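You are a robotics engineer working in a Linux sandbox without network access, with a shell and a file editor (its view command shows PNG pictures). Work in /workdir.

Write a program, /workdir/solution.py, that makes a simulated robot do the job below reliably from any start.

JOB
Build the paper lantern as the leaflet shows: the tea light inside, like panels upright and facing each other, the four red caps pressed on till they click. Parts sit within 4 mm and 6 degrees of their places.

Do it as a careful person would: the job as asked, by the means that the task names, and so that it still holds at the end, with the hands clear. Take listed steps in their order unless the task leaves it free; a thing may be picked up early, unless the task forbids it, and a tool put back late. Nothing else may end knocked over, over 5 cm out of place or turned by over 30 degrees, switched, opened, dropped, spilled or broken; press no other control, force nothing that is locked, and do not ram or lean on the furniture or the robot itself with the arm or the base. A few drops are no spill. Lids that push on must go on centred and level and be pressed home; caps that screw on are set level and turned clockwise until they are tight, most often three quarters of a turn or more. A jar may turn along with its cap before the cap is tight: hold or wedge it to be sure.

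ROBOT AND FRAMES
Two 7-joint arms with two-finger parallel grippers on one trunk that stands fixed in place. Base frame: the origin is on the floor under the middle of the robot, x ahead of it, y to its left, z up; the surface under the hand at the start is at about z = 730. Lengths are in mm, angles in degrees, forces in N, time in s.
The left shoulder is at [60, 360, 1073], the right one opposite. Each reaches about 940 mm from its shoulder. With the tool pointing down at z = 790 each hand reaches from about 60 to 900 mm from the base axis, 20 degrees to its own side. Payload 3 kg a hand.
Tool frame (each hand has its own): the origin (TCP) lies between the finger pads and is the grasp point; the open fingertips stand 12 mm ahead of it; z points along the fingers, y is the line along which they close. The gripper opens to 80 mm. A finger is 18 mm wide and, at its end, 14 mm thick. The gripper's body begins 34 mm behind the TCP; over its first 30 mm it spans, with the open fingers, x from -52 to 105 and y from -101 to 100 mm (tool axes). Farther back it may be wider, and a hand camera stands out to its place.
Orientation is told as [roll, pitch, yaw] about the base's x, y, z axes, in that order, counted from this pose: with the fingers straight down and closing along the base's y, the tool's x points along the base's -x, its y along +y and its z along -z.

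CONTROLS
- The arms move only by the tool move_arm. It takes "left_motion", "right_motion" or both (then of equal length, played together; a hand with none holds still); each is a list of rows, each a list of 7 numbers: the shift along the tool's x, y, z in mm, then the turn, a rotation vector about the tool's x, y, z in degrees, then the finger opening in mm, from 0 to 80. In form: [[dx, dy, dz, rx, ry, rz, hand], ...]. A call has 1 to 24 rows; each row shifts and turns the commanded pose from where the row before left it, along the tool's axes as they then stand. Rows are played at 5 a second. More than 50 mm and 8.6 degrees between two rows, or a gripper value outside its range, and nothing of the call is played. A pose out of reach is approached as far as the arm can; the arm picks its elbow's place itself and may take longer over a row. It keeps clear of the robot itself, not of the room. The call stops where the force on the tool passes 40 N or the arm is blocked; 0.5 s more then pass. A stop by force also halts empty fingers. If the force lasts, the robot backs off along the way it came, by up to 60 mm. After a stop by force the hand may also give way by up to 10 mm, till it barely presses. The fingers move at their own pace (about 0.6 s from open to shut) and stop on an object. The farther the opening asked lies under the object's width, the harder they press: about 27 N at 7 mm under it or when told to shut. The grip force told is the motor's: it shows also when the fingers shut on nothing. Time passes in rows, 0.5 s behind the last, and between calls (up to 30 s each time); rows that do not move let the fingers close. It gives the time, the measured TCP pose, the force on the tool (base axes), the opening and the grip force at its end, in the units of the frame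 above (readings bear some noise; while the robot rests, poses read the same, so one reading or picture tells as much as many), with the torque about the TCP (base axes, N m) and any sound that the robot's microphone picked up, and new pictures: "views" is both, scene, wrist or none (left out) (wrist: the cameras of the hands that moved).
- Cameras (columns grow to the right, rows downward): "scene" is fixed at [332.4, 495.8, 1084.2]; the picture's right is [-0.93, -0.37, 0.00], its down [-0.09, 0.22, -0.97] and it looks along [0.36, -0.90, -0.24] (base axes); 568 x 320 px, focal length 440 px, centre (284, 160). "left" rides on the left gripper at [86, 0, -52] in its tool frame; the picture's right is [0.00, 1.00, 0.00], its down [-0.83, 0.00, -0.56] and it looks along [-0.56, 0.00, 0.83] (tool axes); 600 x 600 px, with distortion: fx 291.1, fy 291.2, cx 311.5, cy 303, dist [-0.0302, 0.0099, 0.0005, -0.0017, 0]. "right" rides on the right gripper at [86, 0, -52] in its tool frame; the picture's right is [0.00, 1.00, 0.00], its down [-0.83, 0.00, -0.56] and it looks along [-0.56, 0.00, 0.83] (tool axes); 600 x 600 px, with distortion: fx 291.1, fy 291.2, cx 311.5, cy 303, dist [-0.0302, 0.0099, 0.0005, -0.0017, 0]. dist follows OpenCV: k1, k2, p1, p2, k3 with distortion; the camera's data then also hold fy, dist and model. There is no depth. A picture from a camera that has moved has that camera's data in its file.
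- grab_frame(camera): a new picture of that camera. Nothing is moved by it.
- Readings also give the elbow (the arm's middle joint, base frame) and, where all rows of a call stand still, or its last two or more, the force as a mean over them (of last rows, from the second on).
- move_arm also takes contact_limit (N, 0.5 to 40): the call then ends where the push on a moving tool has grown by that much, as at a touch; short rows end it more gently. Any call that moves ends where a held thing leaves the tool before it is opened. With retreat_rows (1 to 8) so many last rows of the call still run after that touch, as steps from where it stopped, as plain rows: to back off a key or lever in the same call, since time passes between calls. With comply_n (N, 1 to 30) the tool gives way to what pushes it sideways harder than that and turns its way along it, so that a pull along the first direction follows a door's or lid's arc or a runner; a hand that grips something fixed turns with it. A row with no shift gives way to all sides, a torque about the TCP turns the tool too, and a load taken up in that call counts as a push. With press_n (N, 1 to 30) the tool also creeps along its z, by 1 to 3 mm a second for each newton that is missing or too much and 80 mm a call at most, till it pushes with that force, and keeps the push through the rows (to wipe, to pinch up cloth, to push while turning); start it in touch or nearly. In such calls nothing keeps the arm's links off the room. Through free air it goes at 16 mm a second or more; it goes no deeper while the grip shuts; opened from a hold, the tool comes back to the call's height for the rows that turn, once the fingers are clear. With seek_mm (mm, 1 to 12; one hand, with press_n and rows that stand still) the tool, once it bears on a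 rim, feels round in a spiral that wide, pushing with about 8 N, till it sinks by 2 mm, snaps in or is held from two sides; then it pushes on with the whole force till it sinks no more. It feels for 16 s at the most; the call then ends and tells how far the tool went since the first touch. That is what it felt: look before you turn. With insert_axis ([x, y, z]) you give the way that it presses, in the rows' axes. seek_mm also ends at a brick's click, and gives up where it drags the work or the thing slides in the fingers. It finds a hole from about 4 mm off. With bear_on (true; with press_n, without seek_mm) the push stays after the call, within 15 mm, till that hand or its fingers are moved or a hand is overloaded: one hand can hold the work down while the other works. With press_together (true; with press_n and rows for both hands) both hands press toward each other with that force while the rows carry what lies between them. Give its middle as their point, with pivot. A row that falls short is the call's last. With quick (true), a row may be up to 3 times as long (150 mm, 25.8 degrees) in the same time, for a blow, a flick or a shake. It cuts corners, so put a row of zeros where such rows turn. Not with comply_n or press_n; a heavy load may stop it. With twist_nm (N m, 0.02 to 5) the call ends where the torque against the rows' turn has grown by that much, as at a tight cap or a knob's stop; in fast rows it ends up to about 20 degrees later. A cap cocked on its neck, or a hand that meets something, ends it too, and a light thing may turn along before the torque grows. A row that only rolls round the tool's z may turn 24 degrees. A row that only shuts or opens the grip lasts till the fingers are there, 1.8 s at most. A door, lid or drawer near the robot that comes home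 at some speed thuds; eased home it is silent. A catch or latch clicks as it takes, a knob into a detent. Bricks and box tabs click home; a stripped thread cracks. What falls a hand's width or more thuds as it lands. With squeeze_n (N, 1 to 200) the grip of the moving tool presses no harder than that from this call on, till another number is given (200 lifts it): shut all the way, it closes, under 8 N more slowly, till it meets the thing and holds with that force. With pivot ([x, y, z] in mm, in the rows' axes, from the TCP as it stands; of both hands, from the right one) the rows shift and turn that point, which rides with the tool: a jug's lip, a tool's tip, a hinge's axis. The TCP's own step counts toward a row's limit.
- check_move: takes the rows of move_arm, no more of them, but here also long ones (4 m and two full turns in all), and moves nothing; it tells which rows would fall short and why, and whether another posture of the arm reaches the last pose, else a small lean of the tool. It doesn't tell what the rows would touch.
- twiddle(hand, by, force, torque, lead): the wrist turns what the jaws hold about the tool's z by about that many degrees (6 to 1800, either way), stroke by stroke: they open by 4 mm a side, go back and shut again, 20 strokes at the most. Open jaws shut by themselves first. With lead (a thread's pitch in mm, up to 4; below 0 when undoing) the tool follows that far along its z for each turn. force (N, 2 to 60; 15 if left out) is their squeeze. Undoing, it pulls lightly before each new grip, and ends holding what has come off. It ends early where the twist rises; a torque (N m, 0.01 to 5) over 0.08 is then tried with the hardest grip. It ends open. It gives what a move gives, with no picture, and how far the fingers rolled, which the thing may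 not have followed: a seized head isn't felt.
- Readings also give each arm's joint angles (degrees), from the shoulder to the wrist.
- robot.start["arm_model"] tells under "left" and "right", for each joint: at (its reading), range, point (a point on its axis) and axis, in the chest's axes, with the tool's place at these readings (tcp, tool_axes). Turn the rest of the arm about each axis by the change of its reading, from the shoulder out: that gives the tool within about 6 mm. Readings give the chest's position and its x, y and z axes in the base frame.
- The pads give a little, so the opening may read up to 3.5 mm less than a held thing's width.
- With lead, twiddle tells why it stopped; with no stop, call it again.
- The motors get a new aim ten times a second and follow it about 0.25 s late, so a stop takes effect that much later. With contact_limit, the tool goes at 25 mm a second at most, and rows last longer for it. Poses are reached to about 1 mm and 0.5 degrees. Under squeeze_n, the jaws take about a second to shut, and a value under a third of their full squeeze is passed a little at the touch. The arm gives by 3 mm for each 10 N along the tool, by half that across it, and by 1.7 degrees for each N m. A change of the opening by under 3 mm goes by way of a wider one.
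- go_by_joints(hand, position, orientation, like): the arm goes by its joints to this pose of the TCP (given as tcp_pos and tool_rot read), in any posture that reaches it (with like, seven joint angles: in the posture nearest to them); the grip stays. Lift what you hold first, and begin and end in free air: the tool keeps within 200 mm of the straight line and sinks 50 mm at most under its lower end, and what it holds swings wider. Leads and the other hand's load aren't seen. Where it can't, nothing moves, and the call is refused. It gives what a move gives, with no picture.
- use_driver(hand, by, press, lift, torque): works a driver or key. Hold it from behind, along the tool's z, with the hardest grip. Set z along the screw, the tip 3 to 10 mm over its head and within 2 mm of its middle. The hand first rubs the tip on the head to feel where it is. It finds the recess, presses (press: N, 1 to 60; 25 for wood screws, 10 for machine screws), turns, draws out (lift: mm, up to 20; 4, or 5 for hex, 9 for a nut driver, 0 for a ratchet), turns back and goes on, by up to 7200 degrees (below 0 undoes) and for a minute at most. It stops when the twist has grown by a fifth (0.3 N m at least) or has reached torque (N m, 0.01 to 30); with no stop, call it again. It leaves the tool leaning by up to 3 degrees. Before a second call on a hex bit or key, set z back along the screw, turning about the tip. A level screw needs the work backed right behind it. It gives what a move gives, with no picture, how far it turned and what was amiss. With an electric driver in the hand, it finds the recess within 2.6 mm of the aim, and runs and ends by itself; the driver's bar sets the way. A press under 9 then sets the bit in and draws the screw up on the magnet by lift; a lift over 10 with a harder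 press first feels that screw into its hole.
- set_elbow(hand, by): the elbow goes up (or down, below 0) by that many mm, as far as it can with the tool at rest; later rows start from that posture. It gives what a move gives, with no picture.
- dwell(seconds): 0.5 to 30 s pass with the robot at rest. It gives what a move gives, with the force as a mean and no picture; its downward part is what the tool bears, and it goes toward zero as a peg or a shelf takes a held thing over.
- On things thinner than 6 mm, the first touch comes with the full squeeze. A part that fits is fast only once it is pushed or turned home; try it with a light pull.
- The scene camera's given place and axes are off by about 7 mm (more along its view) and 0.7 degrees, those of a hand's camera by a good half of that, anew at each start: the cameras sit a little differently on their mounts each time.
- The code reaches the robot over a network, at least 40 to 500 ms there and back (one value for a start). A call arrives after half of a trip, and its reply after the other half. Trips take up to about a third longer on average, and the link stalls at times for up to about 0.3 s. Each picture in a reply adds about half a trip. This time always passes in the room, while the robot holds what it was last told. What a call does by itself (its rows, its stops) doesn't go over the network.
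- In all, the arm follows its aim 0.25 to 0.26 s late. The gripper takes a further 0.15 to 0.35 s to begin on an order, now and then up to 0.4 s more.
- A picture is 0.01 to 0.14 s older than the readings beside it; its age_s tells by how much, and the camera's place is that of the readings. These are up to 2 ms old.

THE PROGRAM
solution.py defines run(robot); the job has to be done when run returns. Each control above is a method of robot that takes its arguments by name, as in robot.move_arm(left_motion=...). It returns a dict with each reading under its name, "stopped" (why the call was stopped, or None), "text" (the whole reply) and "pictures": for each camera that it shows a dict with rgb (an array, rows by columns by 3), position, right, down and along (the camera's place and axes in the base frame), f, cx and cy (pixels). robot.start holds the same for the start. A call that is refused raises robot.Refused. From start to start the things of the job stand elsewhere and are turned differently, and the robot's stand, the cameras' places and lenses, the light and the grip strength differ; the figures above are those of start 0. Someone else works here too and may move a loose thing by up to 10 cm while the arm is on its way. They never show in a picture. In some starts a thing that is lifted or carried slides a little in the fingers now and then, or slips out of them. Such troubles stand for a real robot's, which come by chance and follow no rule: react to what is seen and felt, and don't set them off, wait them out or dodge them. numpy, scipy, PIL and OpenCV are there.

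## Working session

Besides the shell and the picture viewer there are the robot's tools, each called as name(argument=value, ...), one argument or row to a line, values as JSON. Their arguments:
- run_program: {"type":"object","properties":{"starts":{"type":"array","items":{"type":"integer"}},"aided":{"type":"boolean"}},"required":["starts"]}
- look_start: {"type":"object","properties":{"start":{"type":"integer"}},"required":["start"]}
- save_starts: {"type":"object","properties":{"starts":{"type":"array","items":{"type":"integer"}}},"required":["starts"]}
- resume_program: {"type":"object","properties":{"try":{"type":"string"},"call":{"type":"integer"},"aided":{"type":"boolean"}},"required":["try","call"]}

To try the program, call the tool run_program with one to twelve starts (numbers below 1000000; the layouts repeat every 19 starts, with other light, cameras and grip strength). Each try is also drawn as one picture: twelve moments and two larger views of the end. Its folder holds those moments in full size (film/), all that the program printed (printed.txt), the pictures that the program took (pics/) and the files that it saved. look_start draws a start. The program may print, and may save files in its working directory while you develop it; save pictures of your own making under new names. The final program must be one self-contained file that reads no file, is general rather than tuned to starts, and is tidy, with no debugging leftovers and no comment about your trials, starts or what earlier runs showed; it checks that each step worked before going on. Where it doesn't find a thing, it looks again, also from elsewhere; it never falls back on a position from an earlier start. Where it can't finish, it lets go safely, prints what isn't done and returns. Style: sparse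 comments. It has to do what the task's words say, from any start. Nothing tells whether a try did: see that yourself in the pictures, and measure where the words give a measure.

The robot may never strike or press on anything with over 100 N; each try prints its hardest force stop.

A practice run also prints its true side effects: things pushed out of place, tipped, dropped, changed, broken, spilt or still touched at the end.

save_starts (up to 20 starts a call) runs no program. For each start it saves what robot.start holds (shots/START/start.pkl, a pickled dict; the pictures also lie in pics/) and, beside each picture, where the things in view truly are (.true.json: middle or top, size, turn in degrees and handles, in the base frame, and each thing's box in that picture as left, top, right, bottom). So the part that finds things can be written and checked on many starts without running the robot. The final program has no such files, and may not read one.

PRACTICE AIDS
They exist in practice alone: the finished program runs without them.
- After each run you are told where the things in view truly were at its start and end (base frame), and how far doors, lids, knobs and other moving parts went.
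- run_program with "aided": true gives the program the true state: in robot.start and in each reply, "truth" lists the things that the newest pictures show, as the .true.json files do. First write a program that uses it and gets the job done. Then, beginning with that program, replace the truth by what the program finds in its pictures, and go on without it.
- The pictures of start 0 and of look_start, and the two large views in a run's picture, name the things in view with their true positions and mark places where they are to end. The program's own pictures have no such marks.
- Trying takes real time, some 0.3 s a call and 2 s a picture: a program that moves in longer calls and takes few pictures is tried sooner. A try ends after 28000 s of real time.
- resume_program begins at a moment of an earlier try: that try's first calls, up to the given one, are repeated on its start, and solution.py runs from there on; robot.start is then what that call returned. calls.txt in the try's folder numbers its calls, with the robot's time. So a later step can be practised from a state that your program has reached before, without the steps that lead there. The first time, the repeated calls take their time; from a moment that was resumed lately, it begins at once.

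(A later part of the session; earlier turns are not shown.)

```bash
cd /workdir && ls && wc -l src/*.py solution.py && awk 'length>120{print FILENAME":"FNR": "$0}' src/[a-y]_*.py && grep -n "on_level" -r src
```

```text
build.py
exp
pics
runs
shots
solution.py
src
start0
tmp
   206 src/a_geom.py
   146 src/b_models.py
   318 src/c_vision.py
   241 src/d_arm.py
   145 src/e_plan.py
   351 src/f_job.py
   254 src/g_hand.py
   347 src/h_fallen.py
   168 src/i_build.py
   151 src/z_dev.py
  2143 solution.py
  4470 total
src/c_vision.py:273:             self.layers.append((view, np.dstack([cv2.GaussianBlur(gain, (0, 0), 1.5), cv2.dilate(known, np.ones((3, 3)))])))
src/e_plan.py:33:     offsets, heights = dict(light=((0, 5), (17, 10, 21)), post=((5, 8), (90, 70, 50, 20)), cap=((6, 8.5), (13, 9, 17)))[kind]
src/f_job.py:25:         pose, quality = locate(shape, T, [view], T, {0: span(9, 1.5), 1: span(9, 1.5), 5: span(7, 1.75)}, (5, 5, 8, 0, 0, 3), 3)
src/f_job.py:195:                 poses = at(*point) @ steps_of(np.c_[np.zeros((500, 3)), Rotation.random(500, 0).as_rotvec(degrees=True)])
src/f_job.py:252:         note("search", part.name, carry(pose, shape.middle), pose[:3, 2], quality, sorted((round(f[1], 2), round(lean(f[0]))) for f in fits)[::-1][:5])  #D
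src/g_hand.py:140:         """Carries the held part over the seat, lines it up, lets it in and lets go. `pose` is the seat's, turned to suit."""
src/g_hand.py:219:         others = [solid for other in self.parts if other is not part and other.pose is not None for solid in other.solids()]
src/g_hand.py:225:             tipped = at(-carry(ry(tip + dip), part.shape.middle)[0] - 0.7 * dip, 0, -lowest) @ ry(tip + dip) if tip else np.eye(4)
src/g_hand.py:234:                 places.sort(key=lambda T: 0.02 * norm(T[:3, 3] - part.middle) - clearance(part.posed(T).solids(), solids, 60))
src/h_fallen.py:18:     """Openings and tool poses that set the fingertips on the wood of a part that lies flat, so that they can turn it."""
src/h_fallen.py:201:             return any(all(self.right.room(raised(M @ T, h), solids[2:], part.width + 13, enough=7) > 6 for h in (0, 50, 100))
src/h_fallen.py:252:                     if abs(arm.pose[2, 3] - T[2, 3]) > 7 or arm.press(5, arm.still(2) + rows[i:i + 7], contact_limit=14):
src/h_fallen.py:305:             meets = next((d for d in offsets if clearance(moved(at(*back * d + 2 * UP) @ T, finger_boxes(opening)), body, 1) < 0), None)
src/h_fallen.py:314:                     yield Shove(arm, opening, start, touch, motions, height == 0 and floor == self.floor(start[None, :3, 3])[0])
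src/h_fallen.py:325:                     note("SHOVE", part.name, arm.side, course, len(motions), way.opening, arm.split(way.start), way.grounded)  #D
src/c_vision.py:69:    def on_level(self, uv, z):
```

```bash
cd /workdir && cat build.py && cat tmp/ed.py && cat tmp/sum.py
```

```text
import glob,sys,zlib,base64
mode=sys.argv[1] if len(sys.argv)>1 else 'dev'
dev=mode!='final'
s=''.join(open(f).read() for f in sorted(glob.glob('/workdir/src/[a-%s]_*.py'%('z' if dev else 'y'))))
if not dev: s=''.join(l for l in s.splitlines(True) if not l.rstrip().endswith('#D'))
if mode=='resume': s+='\n_D["resume"]=%r\n'%[base64.b64encode(zlib.compress(open(f,'rb').read())) for f in sys.argv[2].split(',')]
for f in sys.argv[3:] if mode=='resume' else sys.argv[2:]: s+=open(f).read()
compile(s,'s','exec'); open('/workdir/solution.py','w').write(s); print(s.count('\n'),'lines')
def sub(f,a,b):
    s=open('/workdir/src/'+f).read(); assert s.count(a)==1,(f,a[:60],s.count(a)); open('/workdir/src/'+f,'w').write(s.replace(a,b))
def between(f,a,b,new):
    s=open('/workdir/src/'+f).read(); assert s.count(a)==1,(f,a,s.count(a)); i=s.index(a); j=s.index(b,i+len(a)) if b else len(s)
    open('/workdir/src/'+f,'w').write(s[:i]+new+s[j:])
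import sys,glob,re,numpy as np
for d in sorted(glob.glob('/workdir/runs/%s_*'%sys.argv[1]),key=lambda d:int(d.split('start')[1])):
    L=open(d+'/log.txt').read().splitlines(); out=[]; sounds=[]
    for l in L:
        w=l.split()
        if 'heard:' in l: sounds+=re.search(r'heard: ([a-z, ]*)',l).group(1).replace(',',' ').split()
        v=re.search(r'\(([-0-9. ]*)\)',l); v=np.array(v.group(1).split(),float) if v else None
        if 'TROUBLE' in l or 'sought' in l or 'Traceback' in l or 'Error' in l or 'stopped in' in l or 'out of reach' in l: out.append(l[:150])
        elif ' hold ' in l and (np.abs(v[[0,2]]).max()>2.5 or np.abs(v[3:]).max()>2.5 or float(w[-2])<.68): out.append(l)
        elif ' LEFT ' in l and (np.abs(v).max()>2.2): out.append(l)
    print('==',d.split('/')[-1],'picks',sum('gripped' in l for l in L),'aligns',sum('aligned' in l for l in L),' '.join(sounds),L[-1])
    for l in out[:int(sys.argv[2]) if len(sys.argv)>2 else 12]: print('    ',l)
```

```bash
cd /workdir && cat src/a_geom.py src/b_models.py
```

```text
"""Builds the paper lantern: tea light, posts, blossom panels, wave panels, top frame, caps.

Poses are 4x4 matrices in the robot's base frame, in mm and degrees. Each part is found
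by fitting an edge model of it to the hand cameras' pictures, before and after each move.
"""
import collections
import copy
import functools
import heapq
import itertools
import math

import cv2
import numpy as np
from scipy.ndimage import gaussian_filter1d
from scipy.optimize import least_squares
from scipy.spatial.distance import cdist
from scipy.spatial.transform import Rotation

UP = np.array([0.0, 0.0, 1.0])
CORNERS = ((1, -1), (1, 1), (-1, -1), (-1, 1))

PITCH = 52.0
BASE_HALF, BASE_HEIGHT = 72.0, 26.0
POST_BODY, TENON, PIN = 110.0, 20.0, 17.0
PANEL_HALF, PANEL_HEIGHT = 47.0, 109.0
FRAME_HALF, FRAME_INNER, FRAME_THICK = 66.0, 40.0, 8.0
BOARD_THICK = 9.0


class Trouble(Exception):
    """A step did not work out."""


# ---------------------------------------------------------------- geometry

def at(x=0.0, y=0.0, z=0.0):
    T = np.eye(4)
    T[:3, 3] = x, y, z
    return T


def spin(vector):
    T = np.eye(4)
    T[:3, :3] = cv2.Rodrigues(np.radians(np.asarray(vector, float)))[0]
    return T


def rx(a):
    return spin((a, 0, 0))


def ry(a):
    return spin((0, a, 0))


def rz(a):
    return spin((0, 0, a))


def inv(T):
    out = np.eye(4)
    out[:3, :3] = T[:3, :3].T
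    out[:3, 3] = -T[:3, :3].T @ T[:3, 3]
    return out


def carry(T, points):
    return np.asarray(points, float) @ T[:3, :3].T + T[:3, 3]


def step(x):
    return at(*x[:3]) @ spin(x[3:6])


def steps_of(x):
    T = np.tile(np.eye(4), (len(x), 1, 1))
    T[:, :3, :3], T[:, :3, 3] = Rotation.from_rotvec(x[:, 3:], degrees=True).as_matrix(), x[:, :3]
    return T


def turn_of(T):
    return Rotation.from_matrix(T[:3, :3]).as_rotvec(degrees=True)


def norm(v):
    return float(np.linalg.norm(v))


def unit(v):
    v = np.asarray(v, float)
    return v / (np.linalg.norm(v, axis=-1, keepdims=True) + 1e-30)


def wrap(a, period=360.0):
    return (a + period / 2) % period - period / 2


def heading(v):
    return math.degrees(math.atan2(v[1], v[0]))


def lean(T):
    return math.degrees(math.acos(np.clip(T[2, 2], -1, 1)))


def span(limit, pace):
    n = int(round(limit / pace))
    return np.arange(-n, n + 1) * float(pace)


def down(yaw=0.0, tilt=0.0):
    """Fingers down. The camera rides toward yaw + 180; a positive tilt raises it."""
    return rz(yaw) @ ry(180 + tilt)


def box(x, y, z, T=None):
    lo, hi = np.array([x, y, z], float).T
    middle = at(*(lo + hi) / 2)
    return (middle if T is None else T @ middle), np.abs(hi - lo) / 2


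def moved(T, boxes):
    return [(T @ B, half) for B, half in boxes]


def distances(points, boxes):
    """Each point's distance to the nearest box, below zero inside one."""
    least = np.full(len(points), 1e3)
    for B, half in boxes:
        q = np.abs((points - B[:3, 3]) @ B[:3, :3]) - half
        least = np.minimum(least, np.linalg.norm(np.maximum(q, 0), axis=1) + np.minimum(q.max(1), 0))
    return least


def clearance(these, those, enough=30.0):
    """The least gap between two lists of boxes, up to `enough`, by their separating axes."""
    if not these or not those:
        return enough
    (A, a), (B, b) = (map(np.array, zip(*boxes)) for boxes in (these, those))
    reach_a, reach_b = (np.einsum("nij,nj->ni", np.abs(T[:, :3, :3]), half) for T, half in ((A, a), (B, b)))
    i, j = np.nonzero((np.abs(A[:, None, :3, 3] - B[:, :3, 3]) - reach_a[:, None] - reach_b).max(2) < enough)
    if not len(i):
        return enough
    Ra, Rb = A[i, :3, :3], B[j, :3, :3]
    u, v = Ra.transpose(0, 2, 1), Rb.transpose(0, 2, 1)
    axes = np.concatenate([u, v, unit(np.cross(u[:, :, None], v[:, None]).reshape(-1, 9, 3) + 1e-9)], 1)
    gaps = (np.abs(axes @ (A[i, :3, 3] - B[j, :3, 3])[..., None])
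            - np.abs(axes @ Ra) @ a[i, :, None] - np.abs(axes @ Rb) @ b[j, :, None])
    return min(enough, float(gaps.max(1).min()))


def depths(eye, rays, boxes, grow=0.0):
    """How far each unit ray from the eye goes before it meets a box."""
    out = np.full(len(rays), 1e4)
    for B, half in boxes:
        o = ((eye - B[:3, 3]) @ B[:3, :3])[:, None]
        d = B[:3, :3].T @ rays.T + 1e-12
        a, b = (-half[:, None] - grow - o) / d, (half[:, None] + grow - o) / d
        near, far = np.minimum(a, b).max(0), np.maximum(a, b).min(0)
        out = np.where((near < far) & (far > 0), np.minimum(out, near), out)
    return out


def hidden(eye, points, boxes, grow=0.0, short=0.0):
    """Which points lie behind or in a box as seen from the eye, ignoring the last `short` mm."""
    return depths(eye, unit(points - eye), boxes, grow) < np.linalg.norm(points - eye, axis=1) - short


def patches(boxes, pace):
    """The outside of the boxes in small pieces: their middles, and their normals scaled by their areas."""
    middles, areas = [], []
    for (i, (B, half)), axis, side in itertools.product(enumerate(boxes), range(3), (-1, 1)):
        counts = np.ceil(2 * half / pace)
        ticks = [(np.arange(n) + 0.5) / n * 2 - 1 for n in counts]
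        ticks[axis] = [side]
        points = carry(B, np.array(list(itertools.product(*ticks))) * half)
        outside = distances(points + 0.05 * side * B[:3, axis], boxes) > 0
        points = points[outside & (distances(points, boxes[:i]) > 0.01)]
        middles.append(points)
        areas.append(np.tile(side * B[:3, axis] * np.prod(np.delete(2 * half / counts, axis)), (len(points), 1)))
    return np.vstack(middles), np.vstack(areas)


def corners(boxes):
    return np.vstack([carry(B, np.array(list(itertools.product((-1, 1), repeat=3))) * half) for B, half in boxes])


@functools.lru_cache(64)
def finger_boxes(gap):
    out = []
    for s in (-1, 1):
        g = gap / 2
        out += [box((-9, 9), (s * g, s * (g + 14)), (-5, 12)),
                box((-10, 10), (s * (g + 8), s * (g + 20)), (-14, -5)),
                box((-11, 11), (s * (g + 11), s * (g + 26)), (-34, -14))]
    return out


PALM = [box((-21, 21), (-101, 101), (-60, -34)), box((-28, 28), (-101, 101), (-125, -60)),
        box((-52, -28), (-17, 17), (-85, -45))]
HAND = PALM + [box((-13, 13), (-18, 18), (-25, 0), at(86, 0, -52) @ ry(-34)),
               box((28, 80), (-7, 7), (-96, -64)),
               box((-44, 44), (-44, 44), (-260, -125)),
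               box((-28, 28), (-90, 90), (-150, -125))]
PADDED_HAND = [(B, half + 2) for B, half in HAND]


# ---------------------------------------------------------------- the parts

class Shape:
    """Points on a part's edges, each with its direction and the two faces that meet there."""

    def __init__(self, solids, middle, colour, coloured=None):
        self.solids, self.middle, self.colour = solids, np.array(middle, float), colour
        self.corners = corners(solids)
        self.size = np.linalg.norm(self.corners - self.middle, axis=1).max()
        self.skin, self.areas = patches(coloured or solids, 3 + self.size / 9)
        self.screens = []
        self.rows = []

    def edge(self, a, b, n1, n2, pace=4.0, drawn=False):
        """A drawn edge shows whenever a face of it does, any other only as an outline."""
        a, b = np.array(a, float), np.array(b, float)
        count = max(1, int(round(norm(b - a) / pace)))
        for s in (np.arange(count) + 0.5) / count:
            self.rows.append([*(a + s * (b - a)), *unit(b - a), *unit(n1), *unit(n2), drawn])

    def square(self, a, b, n1, n2, pace=4.0, drawn=False, turns=(0, 90, 180, 270), centre=(0, 0, 0)):
        for angle in turns:
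            R = rz(angle)[:3, :3]
            self.edge(R @ a + centre, R @ b + centre, R @ n1, R @ n2, pace, drawn)

    def lathe(self, profile, pace, drawn=(), facets=32, foot=True):
        """A round body from (radius, height) pairs, bottom to top. Without a foot it grows out of something."""
        def point(i, angle):
            return (profile[i][0] * math.cos(angle), profile[i][0] * math.sin(angle), profile[i][1])

        def normal(i, angle):
            if i < 0 or i >= len(profile) - 1:
                return UP if i >= 0 else -UP
            dr, dz = np.subtract(profile[i + 1], profile[i])
            return (dz * math.cos(angle), dz * math.sin(angle), -dr)

        half = math.pi / facets
        for a, i in itertools.product(np.arange(facets) * 2 * half, range(len(profile))):
            if i or foot:
                self.edge(point(i, a - half), point(i, a + half), normal(i - 1, a), normal(i, a), pace, i in drawn)
            if i < len(profile) - 1:
                self.edge(point(i, a), point(i + 1, a), normal(i, a - half), normal(i, a + half), pace)

    def done(self):
        rows = np.array(self.rows)
        self.points, self.along, self.n1, self.n2 = (rows[:, i:i + 3] for i in (0, 3, 6, 9))
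        self.drawn = rows[:, 12] > 0
        return self


def make_base():
    w = BASE_HALF
    s = Shape([box((-w, w), (-w, w), (-BASE_HEIGHT, 0)), box((-24, 24), (-24, 24), (0, 7))], (0, 0, -3), "brown")
    s.square((w, 3 - w, 0), (w, w - 3, 0), (1, 0, 0), UP, 7.0)
    for sx, sy in CORNERS:
        s.square((6.15, -4.5, 0), (6.15, 4.5, 0), UP, UP, 2.0, True, centre=(sx * PITCH, sy * PITCH, 0))
    return s.done()


def make_post():
    top = POST_BODY
    wood = [box((-10, 10), (-10, 10), (0, top)), box((-5.6, 5.6), (-5.6, 5.6), (-TENON, 0))]
    s = Shape(wood + [box((-3, 3), (-3, 3), (top, top + PIN))], (0, 0, 55), "brown", wood)
    s.screens = wood[:1]
    X = (1, 0, 0)
    s.square((10, 10, 2), (10, 10, top - 2), X, (0, 1, 0), 7.0)
    s.square((5.6, 5.6, 4 - TENON), (5.6, 5.6, -2), X, (0, 1, 0), 3.0)
    for side in (-1, 1):
        s.square((10, 2.6 * side, 3), (10, 2.6 * side, top - 8), X, X, 12.0, True)
        s.square((10, 5.4 * side, top), (10, 9.4 * side, top), X, UP, 1.0, True)
        s.square((10, 3.4 * side, 0), (10, 9.2 * side, 0), X, -UP, 0.8)
    s.lathe([(3, top + 3), (3, top + PIN - 4), (1, top + PIN)], 1.2, facets=16, foot=False)
    return s.done()


def make_panel():
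    w, h, pane, rail = PANEL_HALF, PANEL_HEIGHT, PANEL_HALF - 8, 7.2
    s = Shape([box((-w, w), (-2, 2), (0, h))], (0, 0, h / 2), "paper",
              [box((-pane, pane), (-0.3, 0.3), (rail, h - rail))])
    s.screens = [box((-w, w), (-0.3, 0.3), (0, h))]
    X, Y = np.eye(3)[:2]
    for side in (-1, 1):
        both = dict(turns=(0, 180))
        end, sill = (h, h - rail) if side > 0 else (0, rail)
        s.screens += [box((side * pane, side * w), (-2, 2), (0, h)), box((-w, w), (-2, 2), (end, sill))]
        s.square((w, 2 * side, 2), (w, 2 * side, h - 2), X, side * Y, 5.0, **both)
        s.square((2 - w, 2, end), (w - 2, 2, end), Y, side * UP, 5.0, **both)
        s.square((w, -1.2, end), (w, 1.2, end), X, side * UP, 0.4, **both)
        for y, drawn in ((2, False), (0.3, True)):
            s.square((pane, y * side, 10), (pane, y * side, h - 10), -X, side * Y, 9.0, drawn, **both)
            s.square((3 - pane, y, sill), (pane - 3, y, sill), Y, -side * UP, 9.0, drawn, **both)
    return s.done()


def make_frame():
    w, i, h = FRAME_HALF, FRAME_INNER, FRAME_THICK
    bars = [box((i, w), (-w, w), (0, h), rz(a)) for a in (0, 90, 180, 270)]
    s = Shape(bars, (0, 0, h / 2), "brown")
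    s.screens = bars
    for z, face in ((0, -UP), (h, UP)):
        s.square((w, 3 - w, z), (w, w - 3, z), (1, 0, 0), face, 7.0)
        s.square((i, 3 - i, z), (i, i - 3, z), (-1, 0, 0), face, 7.0)
    for sx, sy in CORNERS:
        s.square((3.8, -0.5, h), (3.8, 0.5, h), UP, UP, 1.0, True, range(0, 360, 30), (sx * PITCH, sy * PITCH, 0))
    return s.done()


def round_solid(radius, height):
    return [box((-0.924 * radius, 0.924 * radius), (-0.383 * radius, 0.383 * radius), (0, height), rz(a))
            for a in (0, 45, 90, 135)]


def make_light():
    s = Shape(round_solid(19, 19.5) + [box((-4, 4), (-4, 4), (19, 36))], (0, 0, 10), "white", round_solid(19, 19.5))
    s.screens = round_solid(18.4, 19) + [box((-2, 2), (-2, 2), (19, 30))]
    s.lathe([(19.1, 0), (19.1, 18), (17.8, 19.5)], 2.0)
    s.lathe([(4.3, 22), (4.35, 25), (3.3, 29), (1.8, 33), (0.5, 35.6)], 2.5, facets=12, foot=False)
    return s.done()


def make_cap():
    s = Shape(round_solid(9, 18), (0, 0, 9), "red")
    s.lathe([(8.8, 0), (8.8, 11.5), (8.2, 14.5), (6.9, 16.6), (2.7, 18.4)], 1.5)
    return s.done()


SHAPES = dict(base=make_base(), post=make_post(), panel=make_panel(), frame=make_frame(),
              light=make_light(), cap=make_cap())

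# The board with its racks and leaflet, in the base's frame: origin on top of the base, leaflet toward +x.
TABLE_TOP = -BASE_HEIGHT - BOARD_THICK
BOARD = box((-200, 335), (-355, 355), (TABLE_TOP, -BASE_HEIGHT))
BOARD_EDGES = ((at(-200, 0, TABLE_TOP), -280, 281), (at(0, 355, TABLE_TOP) @ rz(-90), -140, 121))
TABLE = box((-900, 900), (-1200, 1200), (-200, TABLE_TOP))
POST_SLOTS = [at(-108 + 52 * k, 145, -6) for k in range(4)]
PANEL_SLOTS = [at(-125 + 58 * k, 265, -BASE_HEIGHT) @ rz(90) for k in range(4)]
FRAME_SLOT = at(-30, -260, -14)
RACKS = dict(post=(POST_SLOTS, TENON), panel=(PANEL_SLOTS, 15), frame=([FRAME_SLOT], 0))
LEAFLET = box((0, 60), (-212, 212), (-8, 310), at(138, 0, -21) @ ry(30))
BACKDROP = box((280, 300), (-1200, 1200), (-200, 900))
STANDS = [box((-130, 70), (128, 162), (-BASE_HEIGHT, -6)),
          *(box((-54.5, 54.5), (-8, 8), (0, 15), slot) for slot in PANEL_SLOTS),
          *(box((-73, 73), (24 * s, 32 * s), (-12, 0), FRAME_SLOT) for s in (-1, 1))]
FIXTURES = [BOARD, TABLE, LEAFLET, *STANDS]
```

```bash
cd /workdir && cat src/c_vision.py
```

```text
# ---------------------------------------------------------------- vision

# Tests on log(red / green), log(blue / green) and green, once the camera's tint is taken off.
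COLOURS = dict(
    brown=lambda u, v, g: (u - v > 0.2) & (u < 0.55) & (v > -0.45) & (g < 112),
    sheen=lambda u, v, g: (u - v > 0.05) & (u < 0.55) & (v > -0.45) & (g < 135),
    red=lambda u, v, g: u > 0.55,
    white=lambda u, v, g: (u - v > -0.07) & (u - v < 0.2) & (g > 135),
    blue=lambda u, v, g: v - u > 0.42,
    paper=lambda u, v, g: (u > 0.55) | (v - u > 0.3) | ((u - v > -0.12) & (u - v < 0.2) & (g > 120)),
)
BOARD_CHROMA = np.array([-0.095, 0.085])


def camera_pose(picture):
    u, _, v = np.linalg.svd(np.array([picture["right"], picture["down"], picture["along"]], float).T)
    T = at(*picture["position"])
    T[:3, :3] = u @ v
    return T


def sample(image, uv):
    flat = uv.reshape(-1, 2).astype(np.float32)
    count = len(flat)
    flat = np.pad(flat, ((0, -count % 1024), (0, 0))).reshape(-1, 1024, 2)
    out = cv2.remap(image, flat, None, cv2.INTER_LINEAR, borderMode=cv2.BORDER_CONSTANT)
    return out.reshape(-1, *image.shape[2:])[:count].reshape(*uv.shape[:-1], *image.shape[2:])


class View:
    """A picture, its camera's pose and the solids that block its sight."""

    def __init__(self, picture, offset, tint, blocks):
        self.rgb = np.ascontiguousarray(picture["rgb"][..., :3], np.float32)
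        self.tint = tint
        self.told = camera_pose(picture)
        self.eye = self.told @ offset
        self.focal = np.array([picture["f"], picture.get("fy", picture["f"])], float)
        self.centre = np.array([picture["cx"], picture["cy"]], float)
        self.dist = np.array(picture.get("dist", np.zeros(5)), float)
        self.blocks = blocks
        self.tensors = {}

    def within(self, frame, blocks=()):
        """The same picture told in another frame, with more things in the way."""
        other = copy.copy(self)
        other.eye = inv(frame) @ self.eye
        other.blocks = moved(inv(frame), self.blocks + list(blocks))
        return other

    def project(self, points):
        q = (points - self.eye[:3, 3]) @ self.eye[:3, :3]
        depth = np.maximum(q[..., 2], 1e-3)
        x, y = np.clip(q[..., 0] / depth, -1.9, 1.9), np.clip(q[..., 1] / depth, -1.9, 1.9)
        k1, k2, p1, p2, k3 = self.dist
        r2 = x * x + y * y
        g = 1 + r2 * (k1 + r2 * (k2 + r2 * k3))
        bent = np.stack([x * g + 2 * p1 * x * y + p2 * (r2 + 2 * x * x),
                         y * g + 2 * p2 * x * y + p1 * (r2 + 2 * y * y)], -1)
        return bent * self.focal + self.centre

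    def rays(self, uv):
        K = np.array([[self.focal[0], 0, self.centre[0]], [0, self.focal[1], self.centre[1]], [0, 0, 1]])
        flat = cv2.undistortPoints(np.array(uv, float).reshape(-1, 1, 2), K, self.dist).reshape(-1, 2)
        return unit(np.c_[flat, np.ones(len(flat))] @ self.eye[:3, :3].T)

    def on_level(self, uv, z):
        d = self.rays(uv)
        return self.eye[:3, 3] + d * ((z - self.eye[2, 3]) / np.minimum(d[:, 2], -1e-3))[:, None]

    def sees(self, points, grow=0.7, short=2.5):
        uv = self.project(points)
        inside = (uv > 4).all(1) & (uv < np.array(self.rgb.shape[1::-1]) - 5).all(1)
        ahead = (points - self.eye[:3, 3]) @ self.eye[:3, 2] > 15
        return inside & ahead & ~hidden(self.eye[:3, 3], points, self.blocks, grow, short)

    def chroma(self):
        logs = np.log(cv2.GaussianBlur(self.rgb, (0, 0), 0.8) + 6)
        return logs[..., (0, 2)] - logs[..., 1:2]

    def mask(self, colour):
        u, v = np.moveaxis(self.chroma() - self.tint, 2, 0)
        mask = COLOURS[colour](u, v, self.rgb[..., 1]).astype(np.float32)
        return cv2.morphologyEx(mask, cv2.MORPH_CLOSE, np.ones((3, 3)))

    def tensor(self, blur):
        """Squared colour gradients relative to the brightness, as xx, xy, yy."""
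        if blur not in self.tensors:
            soft = cv2.GaussianBlur(self.rgb, (0, 0), 0.8)
            level = soft.mean(2, keepdims=True) + 40
            gx, gy = (cv2.Sobel(soft, -1, a, 1 - a) / (8 * level) for a in (1, 0))
            J = np.dstack([(gx * gx).sum(2), (gx * gy).sum(2), (gy * gy).sum(2)])
            J /= (J[..., :1] + J[..., 2:]) + 0.04 ** 2
            self.tensors[blur] = cv2.GaussianBlur(J, (0, 0), blur)
        return self.tensors[blur]


def outline(shape, T, view):
    """Indices of the edge points that show in the view."""
    eye = carry(inv(T), view.eye[:3, 3])
    to_eye = unit(eye - shape.points)
    a, b = (to_eye * shape.n1).sum(1), (to_eye * shape.n2).sum(1)
    index = np.flatnonzero((a * b < 0) | (shape.drawn & (np.minimum(a, b) > 0.12)))
    points = shape.points[index]
    return index[view.sees(carry(T, points)) & ~hidden(eye, points, shape.screens, -0.2, 0.5)]


def normals(view, points, along):
    uv = view.project(points)
    t = unit(view.project(points + 0.2 * along) - uv)
    return uv, np.stack([t[..., 1], -t[..., 0]], -1)


def match(shape, T, view, reach):
    """For each shown edge point, the nearest strong picture edge across it."""
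    index = outline(shape, T, view)
    if not len(index):
        return index, np.zeros((0, 2)), np.zeros((0, 2)), 0
    uv, n = normals(view, carry(T, shape.points[index]), shape.along[index] @ T[:3, :3].T)
    s = span(reach + 3, 0.5)
    line = uv[:, None] + n[:, None] * s[:, None]
    t = n[:, None, ::-1] * (1, -1)
    colour = sum(sample(view.rgb, line + k * t) for k in (-0.8, 0, 0.8)) / 3
    slope = np.linalg.norm(gaussian_filter1d(colour, 1.3, axis=1, order=1), axis=2) * 2
    left, mid, right = slope[:, 4:-6], slope[:, 5:-5], slope[:, 6:-4]
    strength = mid / (colour.mean(2)[:, 5:-5] + 40)
    peak = (mid >= left) & (mid > right) & (strength > 0.025)
    worth = peak * np.sqrt(strength) * np.exp(-0.5 * (s[5:-5] / reach) ** 2)
    pick = np.arange(len(uv)), worth.argmax(1)
    shift = s[5:-5][pick[1]] + 0.25 * (left - right)[pick] / np.minimum((left - 2 * mid + right)[pick], -1e-6)
    found = worth[pick] > 0
    return index[found], (uv + n * shift[:, None])[found], n[found], len(index)


def misfit(shape, T, view, matches):
    index, uv, n, _ = matches
    return ((view.project(carry(T, shape.points[index])) - uv) * n).sum(1)


def agreement(shape, T, views):
    """The share of the shown edge points that lie on a picture edge, and their number."""
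    hits = shown = 0
    for view in views:
        matches = match(shape, T, view, 1.5)
        hits += np.exp(-0.5 * (misfit(shape, T, view, matches) / 0.8) ** 2).sum()
        shown += matches[3]
    return hits / max(shown, 25), shown


def refine(shape, T, views, pivot, spread, reaches=(3.5, 2.5, 1.5, 1.5)):
    """Fits the pose by steps in the pivot's axes, each held back by its spread (0 locks it)."""
    spread = np.array(spread, float)
    free = np.flatnonzero(spread)
    rest = inv(pivot) @ T
    x = np.zeros(6)
    for reach in reaches:
        matched = [match(shape, pivot @ step(x) @ rest, view, reach) for view in views]

        def errors(x):
            T = pivot @ step(x) @ rest
            return np.concatenate([misfit(shape, T, v, m) for v, m in zip(views, matched)])

        for _ in range(3):
            r = errors(x)
            J = np.stack([(errors(x + 0.01 * np.eye(6)[i]) - r) / 0.01 for i in free], 1)
            w = 1 / (1 + (r / (0.35 * reach)) ** 2) ** 2
            prior = 1 / spread[free] ** 2
            x[free] -= np.linalg.solve(J.T @ (J * w[:, None]) + np.diag(prior), J.T @ (w * r) + prior * x[free])
    return pivot @ step(x) @ rest


def scores(shape, T, views, poses, blur):
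    """How well picture edges run along the outline at each pose near T."""
    total, count = np.zeros(len(poses)), 0
    for view in views:
        index = outline(shape, T, view)
        index = index[::1 + len(index) // 130]
        if not len(index):
            continue
        count += len(index)
        for i in range(0, len(poses), 1500):
            R = poses[i:i + 1500, :3, :3].transpose(0, 2, 1)
            uv, n = normals(view, shape.points[index] @ R + poses[i:i + 1500, None, :3, 3], shape.along[index] @ R)
            J = sample(view.tensor(blur), uv)
            across = J[..., 0] * n[..., 0] ** 2 + 2 * J[..., 1] * n[..., 0] * n[..., 1] + J[..., 2] * n[..., 1] ** 2
            total[i:i + 1500] += (2 * across - J[..., 0] - J[..., 2]).sum(1)
    return total / max(count, 25)


def locate(shape, T, views, pivot, grid, spread, tries=5):
    """Searches a grid of steps {axis: values} round T, then fits. Gives pose and agreement."""
    steps = np.zeros((int(np.prod([len(v) for v in grid.values()])), 6))
    steps[:, list(grid)] = list(itertools.product(*grid.values()))
    poses = pivot @ steps_of(steps) @ inv(pivot) @ T
    pace = np.ones(6)
    for axis, values in grid.items():
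        pace[axis] = values[1] - values[0] if len(values) > 1 else 1
    pixels = max(v.focal[0] / norm(carry(T, shape.middle) - v.eye[:3, 3]) for v in views) * pace[min(grid)]
    score = scores(shape, T, views, poses, float(np.clip(round(pixels * 0.8) / 2, 0.5, 3)))
    best = (T, 0.0)
    for _ in range(tries):
        i = score.argmax()
        if score[i] <= 0:
            break
        score[(np.abs(steps - steps[i]) <= 2.1 * pace).all(1)] = -1
        fitted = refine(shape, poses[i], views, pivot @ at(*steps[i, :3]), spread)
        quality = agreement(shape, fitted, views)[0]
        if quality > best[1]:
            best = (fitted, quality)
    return best


def calibrate(views, base, base_known):
    """The camera's true place on its mount and the base's pose, from several views of the base."""
    shape = SHAPES["base"]
    grid = {0: span(11, 1), 1: span(11, 1), 5: span(3, 1)}
    poses = [locate(shape, base, [view], base, grid, (5, 5, 6, 0.7, 0.7, 2))[0] for view in views]
    spread = np.array([6, 6, 6, 0.7, 0.7, 0.7] + [0.02 if base_known else 30] * 4)
    x = np.zeros(10)

    def placed(x):
        for view in views:
            view.eye = view.told @ step(x[:6])
        return base @ at(*x[6:9]) @ rz(x[9])

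    for reach in (1.5, 3.0, 1.5, 1.5):
        matched = [match(shape, T, view, reach) for T, view in zip(poses, views)]

        def errors(x):
            T = placed(x)
            return np.concatenate([misfit(shape, T, v, m) for v, m in zip(views, matched)] + [0.5 * x / spread])

        x = least_squares(errors, x, loss="soft_l1", f_scale=0.5).x
        x = least_squares(errors, x, loss="cauchy", f_scale=0.5).x
        poses = [placed(x)] * len(views)
    return step(x[:6]), poses[0], [agreement(shape, poses[0], [view])[0] for view in views]


PAPER = np.array([[(x, 0, PANEL_HEIGHT / 2 + z) for x in span(36, 1)] for z in span(44, 1)])


def paper_in(view, pose):
    """A panel's print, straightened, without its shading and blank where it is hidden."""
    points = carry(pose, PAPER)
    seen = view.sees(points.reshape(-1, 3), 2.0).reshape(points.shape[:2]).astype(np.float32)
    shade = np.log(sample(view.rgb[..., 1], view.project(points)) + 10) * seen
    return (shade - cv2.GaussianBlur(shade, (0, 0), 7) / (cv2.GaussianBlur(seen, (0, 0), 7) + 1e-6)) * seen


def likeness(a, b):
    """How alike two straightened prints are, from either face."""
    a = a[3:-3, 3:-3]
    return max(cv2.matchTemplate(np.ascontiguousarray(c), a, cv2.TM_CCORR).max() for c in (b, b[:, ::-1])) / (
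        norm(a) * norm(b) + 1e-6)


class Silhouette:
    """Scores poses by how well the part would cover the patches of its colour that nothing known explains."""

    def __init__(self, shape, views, alike):
        self.shape, self.layers = shape, []
        for view in views:
            height, width = view.rgb.shape[:2]
            uv = np.stack(np.meshgrid(np.arange(1, width, 3), np.arange(1, height, 3)), -1)
            eye, rays = view.eye[:3, 3], view.rays(uv)
            known, twins = (cv2.resize(depths(eye, rays, *things).reshape(uv.shape[:2]).astype(np.float32),
                                       (width, height), interpolation=cv2.INTER_NEAREST)
                            for things in ((view.blocks, 0), (alike, 3)))
            doubt = view.mask("sheen") if shape.colour == "brown" else 0
            gain = np.where(view.mask(shape.colour) > 0, twins > known + 5, 0.6 * (doubt - 1)).astype(np.float32)
            self.layers.append((view, np.dstack([cv2.GaussianBlur(gain, (0, 0), 1.5), cv2.dilate(known, np.ones((3, 3)))])))

    def gains(self, points):
        """Per view: what each point adds to the score, whether it shows, and the line of sight."""
        for view, layer in self.layers:
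            sight = points - view.eye[:3, 3]
            far = np.linalg.norm(sight, axis=-1)
            gain, known = np.moveaxis(sample(layer, view.project(points)), -1, 0)
            shows = (far < known + 2) & (sight @ view.eye[:3, 2] > 15)
            yield gain * shows, shows, sight / far[..., None]

    def score(self, poses, of_shown=False):
        R = poses[:, :3, :3].transpose(0, 2, 1)
        points, areas = self.shape.skin @ R + poses[:, None, :3, 3], self.shape.areas @ R
        total = shown = 0
        for gain, shows, sight in self.gains(points):
            area = np.abs((areas * sight).sum(2))
            total, shown = total + (gain * area).sum(1), shown + (shows * area).sum(1)
        return total / (shown + 1 if of_shown else np.abs(self.shape.areas).sum() * len(self.layers) / 2)

    def peaks(self, points, count):
        """The points that most views show in the part's colour, well apart."""
        worth = sum(gain for gain, _, _ in self.gains(points))
        for _ in range(count):
            if worth.max() > 0.7:
                near = np.linalg.norm(points - points[worth.argmax()], axis=1) < 1.2 * self.shape.size + 8
                yield np.average(points[near], 0, np.maximum(worth[near], 0) ** 4)
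                worth[near] = -1

    def climb(self, poses, freedom=(1, 1, 1, 1, 1, 1), rounds=45):
        """Improves the poses by ever smaller random steps, keeping the better ones. Best first."""
        chance = np.random.default_rng(0)
        middle = at(*self.shape.middle)
        poses, score = poses @ middle, self.score(poses)
        for i, size in enumerate(np.geomspace(1, 0.08, rounds)):
            if i % 5 == 4:
                keep = np.argsort(-score)[:max(40, int(0.7 * len(poses)))]
                poses, score = poses[keep], score[keep]
            x = chance.normal(size=(len(poses), 6)) * (chance.random((len(poses), 6)) < 0.5) * freedom
            moves = steps_of(x * size * np.repeat((3 + 0.2 * self.shape.size, 25), 3))
            tried = moves @ poses
            tried[:, :3, 3] = poses[:, :3, 3] + moves[:, :3, 3]
            worth = self.score(tried @ inv(middle))
            poses[worth > score], score = tried[worth > score], np.maximum(score, worth)
        order = np.argsort(-score)
        return poses[order] @ inv(middle), score[order]
```

```bash
cd /workdir && cat src/d_arm.py src/e_plan.py
```

```text
# ---------------------------------------------------------------- the arms

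WRIST, WRIST_OFFSET, ARM_REACH, ROLL_RANGE = 207.0, 88.0, 712.0, 148.0
EASY = 12.0  # reach kept in reserve where there is a choice
NATURAL_POSTURE = [0, 0, 0, 125, 0, 55, 0]


def raised(T, height):
    return at(0, 0, height) @ T


def backed(T, height):
    """The tool raised, at first along the plane between its pads."""
    y = T[:3, 1]
    return at(*height * UP - y * (1, 1, 0) * y[2] * min(height, 45) / (1 - y[2] ** 2)) @ T


def tool_lean(T):
    return 180 - lean(T)


class Arm:
    def __init__(self, robot, state, side):
        self.robot, self.state, self.side = robot, state, side
        self.sign = 1 if side == "left" else -1
        self.shoulder = np.add(state["arm_model"][side]["point"][0], state["chest position"])
        self.read_pose()
        self.mount = inv(self.pose) @ camera_pose(state["pictures"][side])
        self.offset, self.tint = np.eye(4), np.zeros(2)
        self.midway = 0.0  # the tool's y at which the camera sees the jaws meet
        self.opening = 80.0
        self.load = self.hold = None

    def read(self, name):
        return self.state[f"{self.side}_{name}"]

    def read_pose(self):
        self.pose = at(*self.read("tcp_pos"))
        self.pose[:3, :3] = Rotation.from_euler("xyz", self.read("tool_rot"), degrees=True).as_matrix() * (-1, 1, -1)

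    @property
    def gap(self):
        return float(np.clip(self.read("finger_gap"), 0, 80))

    @property
    def twisted(self):
        """Whether the shoulder or the wrist has swung round, so that a joint's end is near."""
        joints = self.read("joint angles")
        return abs(joints[2]) > 80 or abs(joints[4]) > 110

    def solids(self):
        return moved(self.pose, HAND + finger_boxes(self.gap))

    def look(self):
        picture = self.robot.grab_frame(camera=self.side)["pictures"][self.side]
        self.pose = camera_pose(picture) @ inv(self.mount)
        return View(picture, self.offset, self.tint, moved(self.pose, PALM + finger_boxes(self.gap)))

    def correct(self, view):
        view.eye, view.tint = view.told @ self.offset, self.tint
        return view

    def facing(self, point, yaw, tilt, distance, aside=0.0, below=0.0):
        """The tool pose from which the camera has the point at that place before it."""
        T = down(yaw, tilt)
        return at(*(point - carry(T @ self.mount, (aside, -below, distance)))) @ T

    def split(self, T):
        """A tool pose as position, swing off the vertical, and yaw counted within the wrist's range."""
        axis = np.cross(-UP, T[:3, 2])
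        swing = unit(axis) * tool_lean(T)
        middle = self.middle_yaw(T)
        return np.r_[T[:3, 3], swing[:2], middle + wrap(heading(-(spin(-swing) @ T)[:3, 0]) - middle)]

    def middle_yaw(self, T):
        return heading(T[:3, 3] - self.shoulder) - 45 * self.sign

    def spare_reach(self, T):
        d = T[:3, 3] - WRIST * T[:3, 2] - self.shoulder
        along = d @ T[:3, 2]
        return ARM_REACH - math.hypot(along, math.sqrt(max(d @ d - along ** 2, 0)) - WRIST_OFFSET)

    def reaches(self, T, reserve=EASY):
        return self.spare_reach(T) >= reserve and abs(self.split(T)[5] - self.middle_yaw(T)) <= ROLL_RANGE

    def wrist(self, T):
        """The wrist's housing with the tool at T. It bulges toward the other arm."""
        flange = T[:3, 3] - WRIST * T[:3, 2]
        axis = unit(np.cross(T[:3, 2], flange - self.shoulder))
        back = unit(np.cross(axis, UP))
        B = at(*flange + WRIST_OFFSET * np.cross(T[:3, 2], axis) + 20 * back + 35 * self.sign * axis)
        B[:3, :3] = np.c_[back, axis, np.cross(back, axis)]
        return B, np.array([60.0, 90.0, 54.0])

    def room(self, T, solids, opening, load=(), enough=30.0):
        """The least gap that the wrist, the hand and its load leave at pose T."""
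        return clearance([self.wrist(T), *moved(T, [*PADDED_HAND, *finger_boxes(opening), *load])], solids, enough)

    def track(self, T):
        """Points under the arm, seen from above, with the tool at T."""
        return np.linspace(self.shoulder, T[:3, 3] - WRIST * T[:3, 2], 25)[:, :2]

    def over(self, T, height, lift=raised):
        """That far above T, and drawn in toward the shoulder if the arm would have to stretch for it."""
        high = lift(T, height)
        lacking = max(min(self.spare_reach(T), EASY) - self.spare_reach(high), 0)
        return at(*unit((self.shoulder - T[:3, 3]) * (1, 1, 0)) * 1.15 * lacking) @ high

    def between(self, a, b, pace, turn=8.0):
        a, b = self.split(a), self.split(b)
        d = b - a
        count = max(1, math.ceil(max(norm(d[:3]) / pace, (norm(d[3:5]) + abs(d[5])) / turn)))
        return [at(*v[:3]) @ spin((v[3], v[4], 0)) @ down(v[5]) for v in np.linspace(a, b, count + 1)[1:]]

    def rows(self, path, pace, turn=8.0, pause=1, start=None):
        out, last = [], self.pose if start is None else start
        for goal in path:
            for T in self.between(last, goal, pace, turn):
                change = inv(last) @ T
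                out.append([*map(float, change[:3, 3]), *map(float, turn_of(change)), self.opening])
                last = T
            out += self.still(pause)
        return out

    def still(self, count):
        return [[0.0] * 6 + [self.opening]] * count

    def can(self, path):
        rows = self.rows(path, 1000, 70, 0)[:24]
        try:
            return "fall short:" not in self.robot.check_move(**{self.side + "_motion": rows})["text"]
        except self.robot.Refused:
            return False

    def play(self, rows, **options):
        """Plays the rows and tells why they were stopped, if they were."""
        for i in range(0, len(rows), 24):
            self.send(rows[i:i + 24], **options)
            stopped = self.state["stopped"]
            if self.load:
                self.feel_load(stopped)
            if stopped:
                return stopped
        return None

    def send(self, rows, **options):
        self.command(self.robot.move_arm, **{self.side + "_motion": rows}, **options)

    def command(self, control, **arguments):
        try:
            reply = control(**arguments)
        except self.robot.Refused as refusal:
            raise Trouble(f"a move was refused: {refusal}")
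        self.state.update(reply)
        self.state["sounds"] += (reply.get("heard") or "").replace(",", " ").split()
        self.read_pose()

    def feel_load(self, stopped):
        part = self.load
        part.pose = self.pose @ self.hold
        if stopped:
            self.send(self.still(3))
        if self.gap < 1.5:
            self.load, part.lost = None, True
            raise Trouble(f"the {part.name} slipped out of the fingers")

    def go(self, *path, pace=40.0, **options):
        for way in (path, path[-1:]):
            stopped = self.play(self.rows(way, pace), **options)
            miss = inv(self.pose) @ path[-1]
            if stopped or norm(miss[:3, 3]) < 8 and norm(turn_of(miss)) < 4:
                return stopped
        return "it fell short"

    def rise(self, height, pace=10.0):
        return self.go(self.over(self.pose, height, backed), pace=pace)

    def set_fingers(self, opening):
        self.opening = float(np.clip(opening, 0, 80))
        self.play(self.still(3))

    def align(self, goal, tip=(0, 0, 0), within=0.3):
        """Small yielding moves till the point `tip` of the tool is where the goal has it."""
        for attempt in range(8):
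            error = carry(goal, tip) - carry(self.pose, tip)
            askew = norm(turn_of(inv(self.pose) @ goal)) > 0.6 + 0.15 * attempt
            if not askew and norm(error * (1, 1, 0.4)) < within + 0.03 * attempt:
                return True
            if askew or norm(error) > 8:
                self.go(goal, pace=8.0, contact_limit=8)
            else:
                self.play(self.rows([at(*error) @ self.pose], 4.0, pause=0), comply_n=5)
        return False

    def press(self, force, rows, **options):
        """Creeps straight down till it bears with that force, during the rows or that many still ones."""
        rows = self.still(rows) if isinstance(rows, int) else rows
        return self.play(rows, press_n=force, insert_axis=[float(v) for v in -self.pose[2, :3]], **options)

    def touch_down(self, goal):
        """Feels for the surface at that pose and tells how much higher it is, or None if it is not there."""
        if self.go(raised(goal, 3.5), pace=4.0, contact_limit=3):
            return None
        self.align(raised(goal, 2.5), within=0.6)
        self.press(2, 12)
        self.play(self.still(1))
        height = self.pose[2, 3] - goal[2, 3]
        return height if abs(height) < 2.5 else None

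    def route(self, goal, solids, opening):
        """Up, across and down again, no higher than needed. None if there is no such way."""
        load = moved(self.hold, self.load.shape.solids) if self.load else ()
        opening = self.gap if self.load else max(self.gap, opening)
        start, tight, wanted = self.pose, [], 24 if self.load else 16
        at_start, at_goal = (self.room(T, solids, opening, load) for T in (start, goal))

        def least(a, b, needed):
            gap = 30.0
            for T in self.between(a, b, 15, 8):
                gap = min(gap, self.room(T, solids, opening, load))
                if gap < needed:
                    break
            return gap

        def ways():
            for lift in (0, 20, 45, 70, 100, 130, 165, 200, 240):
                level = max(start[2, 3], goal[2, 3]) + lift
                a, b = (self.over(T, level - T[2, 3]) for T in (start, goal))
                if least(start, a, -50) < min(at_start - 1.5, 3) or least(goal, b, -50) < min(at_goal - 1.5, 3):
                    continue
                gap = min(least(a, b, 5), self.room(a, solids, opening, load))
                path = [T for T, end in ((a, start), (b, goal)) if norm(T[:3, 3] - end[:3, 3]) > 3] + [goal]
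                if gap >= wanted:
                    yield path
                elif gap >= 5:
                    tight.append((gap, path))
            yield from (path for _, path in sorted(tight, key=lambda way: -way[0]))

        return next((path for path in itertools.islice(ways(), 4) if self.can(path)), None)


# ---------------------------------------------------------------- where to grip

ROUND = tuple(range(0, 360, 15))
TILTS = sorted(range(-55, 56, 5), key=abs)


MAKESHIFT, ANY_COST = 125, 260


def grips_of(kind):
    """Tool poses in the part's frame that hold it, each with a cost."""
    if kind == "frame":
        return [(abs(tilt) + extra, at(-PITCH - 1, 0, z) @ down(yaw, tilt)) for yaw in (90, -90)
                for tilt in TILTS[:7] for z, extra in ((4, 0), (7, 2), (10, 4), (13.5, 8), (15, 12))]
    if kind == "panel":
        return [(abs(tilt) + 0.6 * abs(x), at(x, 0, PANEL_HEIGHT - 8) @ down(0, tilt))
                for tilt in TILTS for x in (0, -14, 14, -28, 28)]
    heights = dict(light=(21, 23, 24.5), post=(96, 99, 102), cap=(15, 16.5, 18.5))[kind]
    return [(0.5 * abs(tilt) + 2 * i, at(0, 0, z) @ down(0, tilt)) for tilt in TILTS for i, z in enumerate(heights)]


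def makeshift_grips(kind):
    """Grips that serve only to set a fallen part right: on any edge of a panel, and across anything that lies."""
    if kind == "frame":
        return []
    if kind == "panel":
        halves = (PANEL_HALF, PANEL_HEIGHT / 2)
        return [(MAKESHIFT + 0.1 * abs(tilt - 45 * x), at(0, 0, halves[1]) @ ry(90 * edge)
                 @ at(x * (halves[edge % 2] - 11), 0, halves[1 - edge % 2] - 8) @ down(0, tilt))
                for edge in range(4) for x in (0, -0.5, 0.5, -1, 1) for tilt in (0, -15, 15, -30, 30, -45, 45, -55, 55)]
    offsets, heights = dict(light=((0, 5), (17, 10, 21)), post=((5, 8), (90, 70, 50, 20)), cap=((6, 8.5), (13, 9, 17)))[kind]
    return [(MAKESHIFT + 0.5 * x + i, at(side * x, 0, z) @ down(0, side * tilt)) for side in (-1, 1)
            for tilt in (35, 45, 55, 70, 90, 110, 135) for x in offsets for i, z in enumerate(heights)]


# Per kind: its width between the pads, and the turns that leave it unchanged.
KINDS = dict(base=(0, (0,)), light=(38, ROUND), post=(20, (0, 90, 180, 270)), panel=(4, (0, 180)),
             frame=(26, (0, 90, 180, 270)), cap=(17.4, ROUND))
GRIPS = {kind: sorted((option for option in grips_of(kind) + makeshift_grips(kind)
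                       if clearance(moved(option[1], HAND), SHAPES[kind].solids) > 0.9), key=lambda option: option[0])
         for kind in KINDS if kind != "base"}


class Part:
    def __init__(self, kind, name, pose=None):
        self.kind, self.name, self.pose, self.shape = kind, name, pose, SHAPES[kind]
        self.width, self.turns = KINDS[kind]
        self.lost = pose is None
        self.seat, self.clicked = None, False
        self.trail = []

    def solids(self):
        return moved(self.pose, self.shape.solids)

    @property
    def middle(self):
        return carry(self.pose, self.shape.middle)

    @property
    def top(self):
        return carry(self.pose, self.shape.corners)[:, 2].max()

    @property
    def fallen(self):
        return lean(self.pose) > 12

    @property
    def level(self):
        return bool(np.abs(self.pose[2, :3]).max() > 0.998)

    def posed(self, pose):
        return Part(self.kind, self.name, pose)

    def miss(self, pose):
        """How far the part is from that pose, in mm and degrees."""
        turns = [lean(inv(pose) @ self.pose)]
        if self.turns != ROUND:
            turns.append(abs(wrap(heading((inv(pose) @ self.pose)[:3, 0]), 360 / len(self.turns))))
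        return norm(self.middle - carry(pose, self.shape.middle)), max(turns)


class Seat:
    """A place for a part, how far the part goes into or over it, and whether it is in the lantern."""

    def __init__(self, pose, entry, final=True):
        self.pose, self.entry, self.final = pose, entry, final


Stance = collections.namedtuple("Stance", "cost part tool opening")
Plan = collections.namedtuple("Plan", "cost arm part seat take leave grip")


def stances(arm, part, pose, grip, rise, cants=(0,)):
    """The tool poses within reach for a grip on the part at `pose`, cheapest first."""
    found = []
    for turn, cant in itertools.product(part.turns, cants):
        T = pose @ rz(turn) @ grip @ rx(cant)
        spare = min(arm.spare_reach(T), arm.spare_reach(raised(T, rise)))
        if spare >= 0 and tool_lean(T) < 62 and arm.reaches(T, 0):
            roll = abs(arm.split(T)[5] - heading(T[:3, 3] - arm.shoulder))
            stretch = 0.5 * max(0, EASY + 10 - spare) + 42 * (spare < EASY)
            cost = 0.25 * tool_lean(T) + 0.03 * roll + stretch + 1.5 * abs(cant)
            found.append(Stance(cost, pose @ rz(turn), T, 0))
    return sorted(found, key=lambda s: s.cost)


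def roomiest(arm, options, width, solids, limit):
    """The cheapest stance once tight room is counted in, if any stays under the limit."""
    best = None
    for option, (extra, dear) in itertools.product(options, ((13, 0), (6, 6))):
        cost = option.cost + dear
        if cost >= limit or arm.room(option.tool, solids, width + extra, enough=1) < 0.8:
            continue
        gap = 7.0
        for height in (7, 20, 40, 65, 95, 130):
            gap = min(gap, arm.room(backed(option.tool, height), solids, width + extra, enough=7))
            if gap < 0.5:
                break
        cost += 4 * (7 - gap) + 60 * (gap < 2)
        if gap >= 0.5 and cost < limit:
            best, limit = option._replace(cost=cost, opening=width + extra), cost
    return best


def plan_move(arm, part, seat, solids, limit=120.0, barred=()):
    """The best way for the arm to take the part to the seat, or None."""
    best = None
    cants = (0, -5, 5, -10, 10) if part.kind == "cap" and limit > 50 and not part.fallen else (0,)
    for index, (cost, grip) in enumerate(GRIPS[part.kind]):
        if cost >= limit:
            break
        if index in barred:
            continue
        takes = stances(arm, part, part.pose, grip, 25, cants)
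        leaves = stances(arm, part, seat.pose, grip, seat.entry + 14)
        if not takes or not leaves:
            continue
        take = roomiest(arm, takes, part.width, solids, limit - cost - leaves[0].cost)
        leave = take and roomiest(arm, leaves, part.width, solids, limit - cost - take.cost)
        if leave:
            limit = cost + take.cost + leave.cost
            best = Plan(limit, arm, part, seat, take, leave, index)
    return best
```

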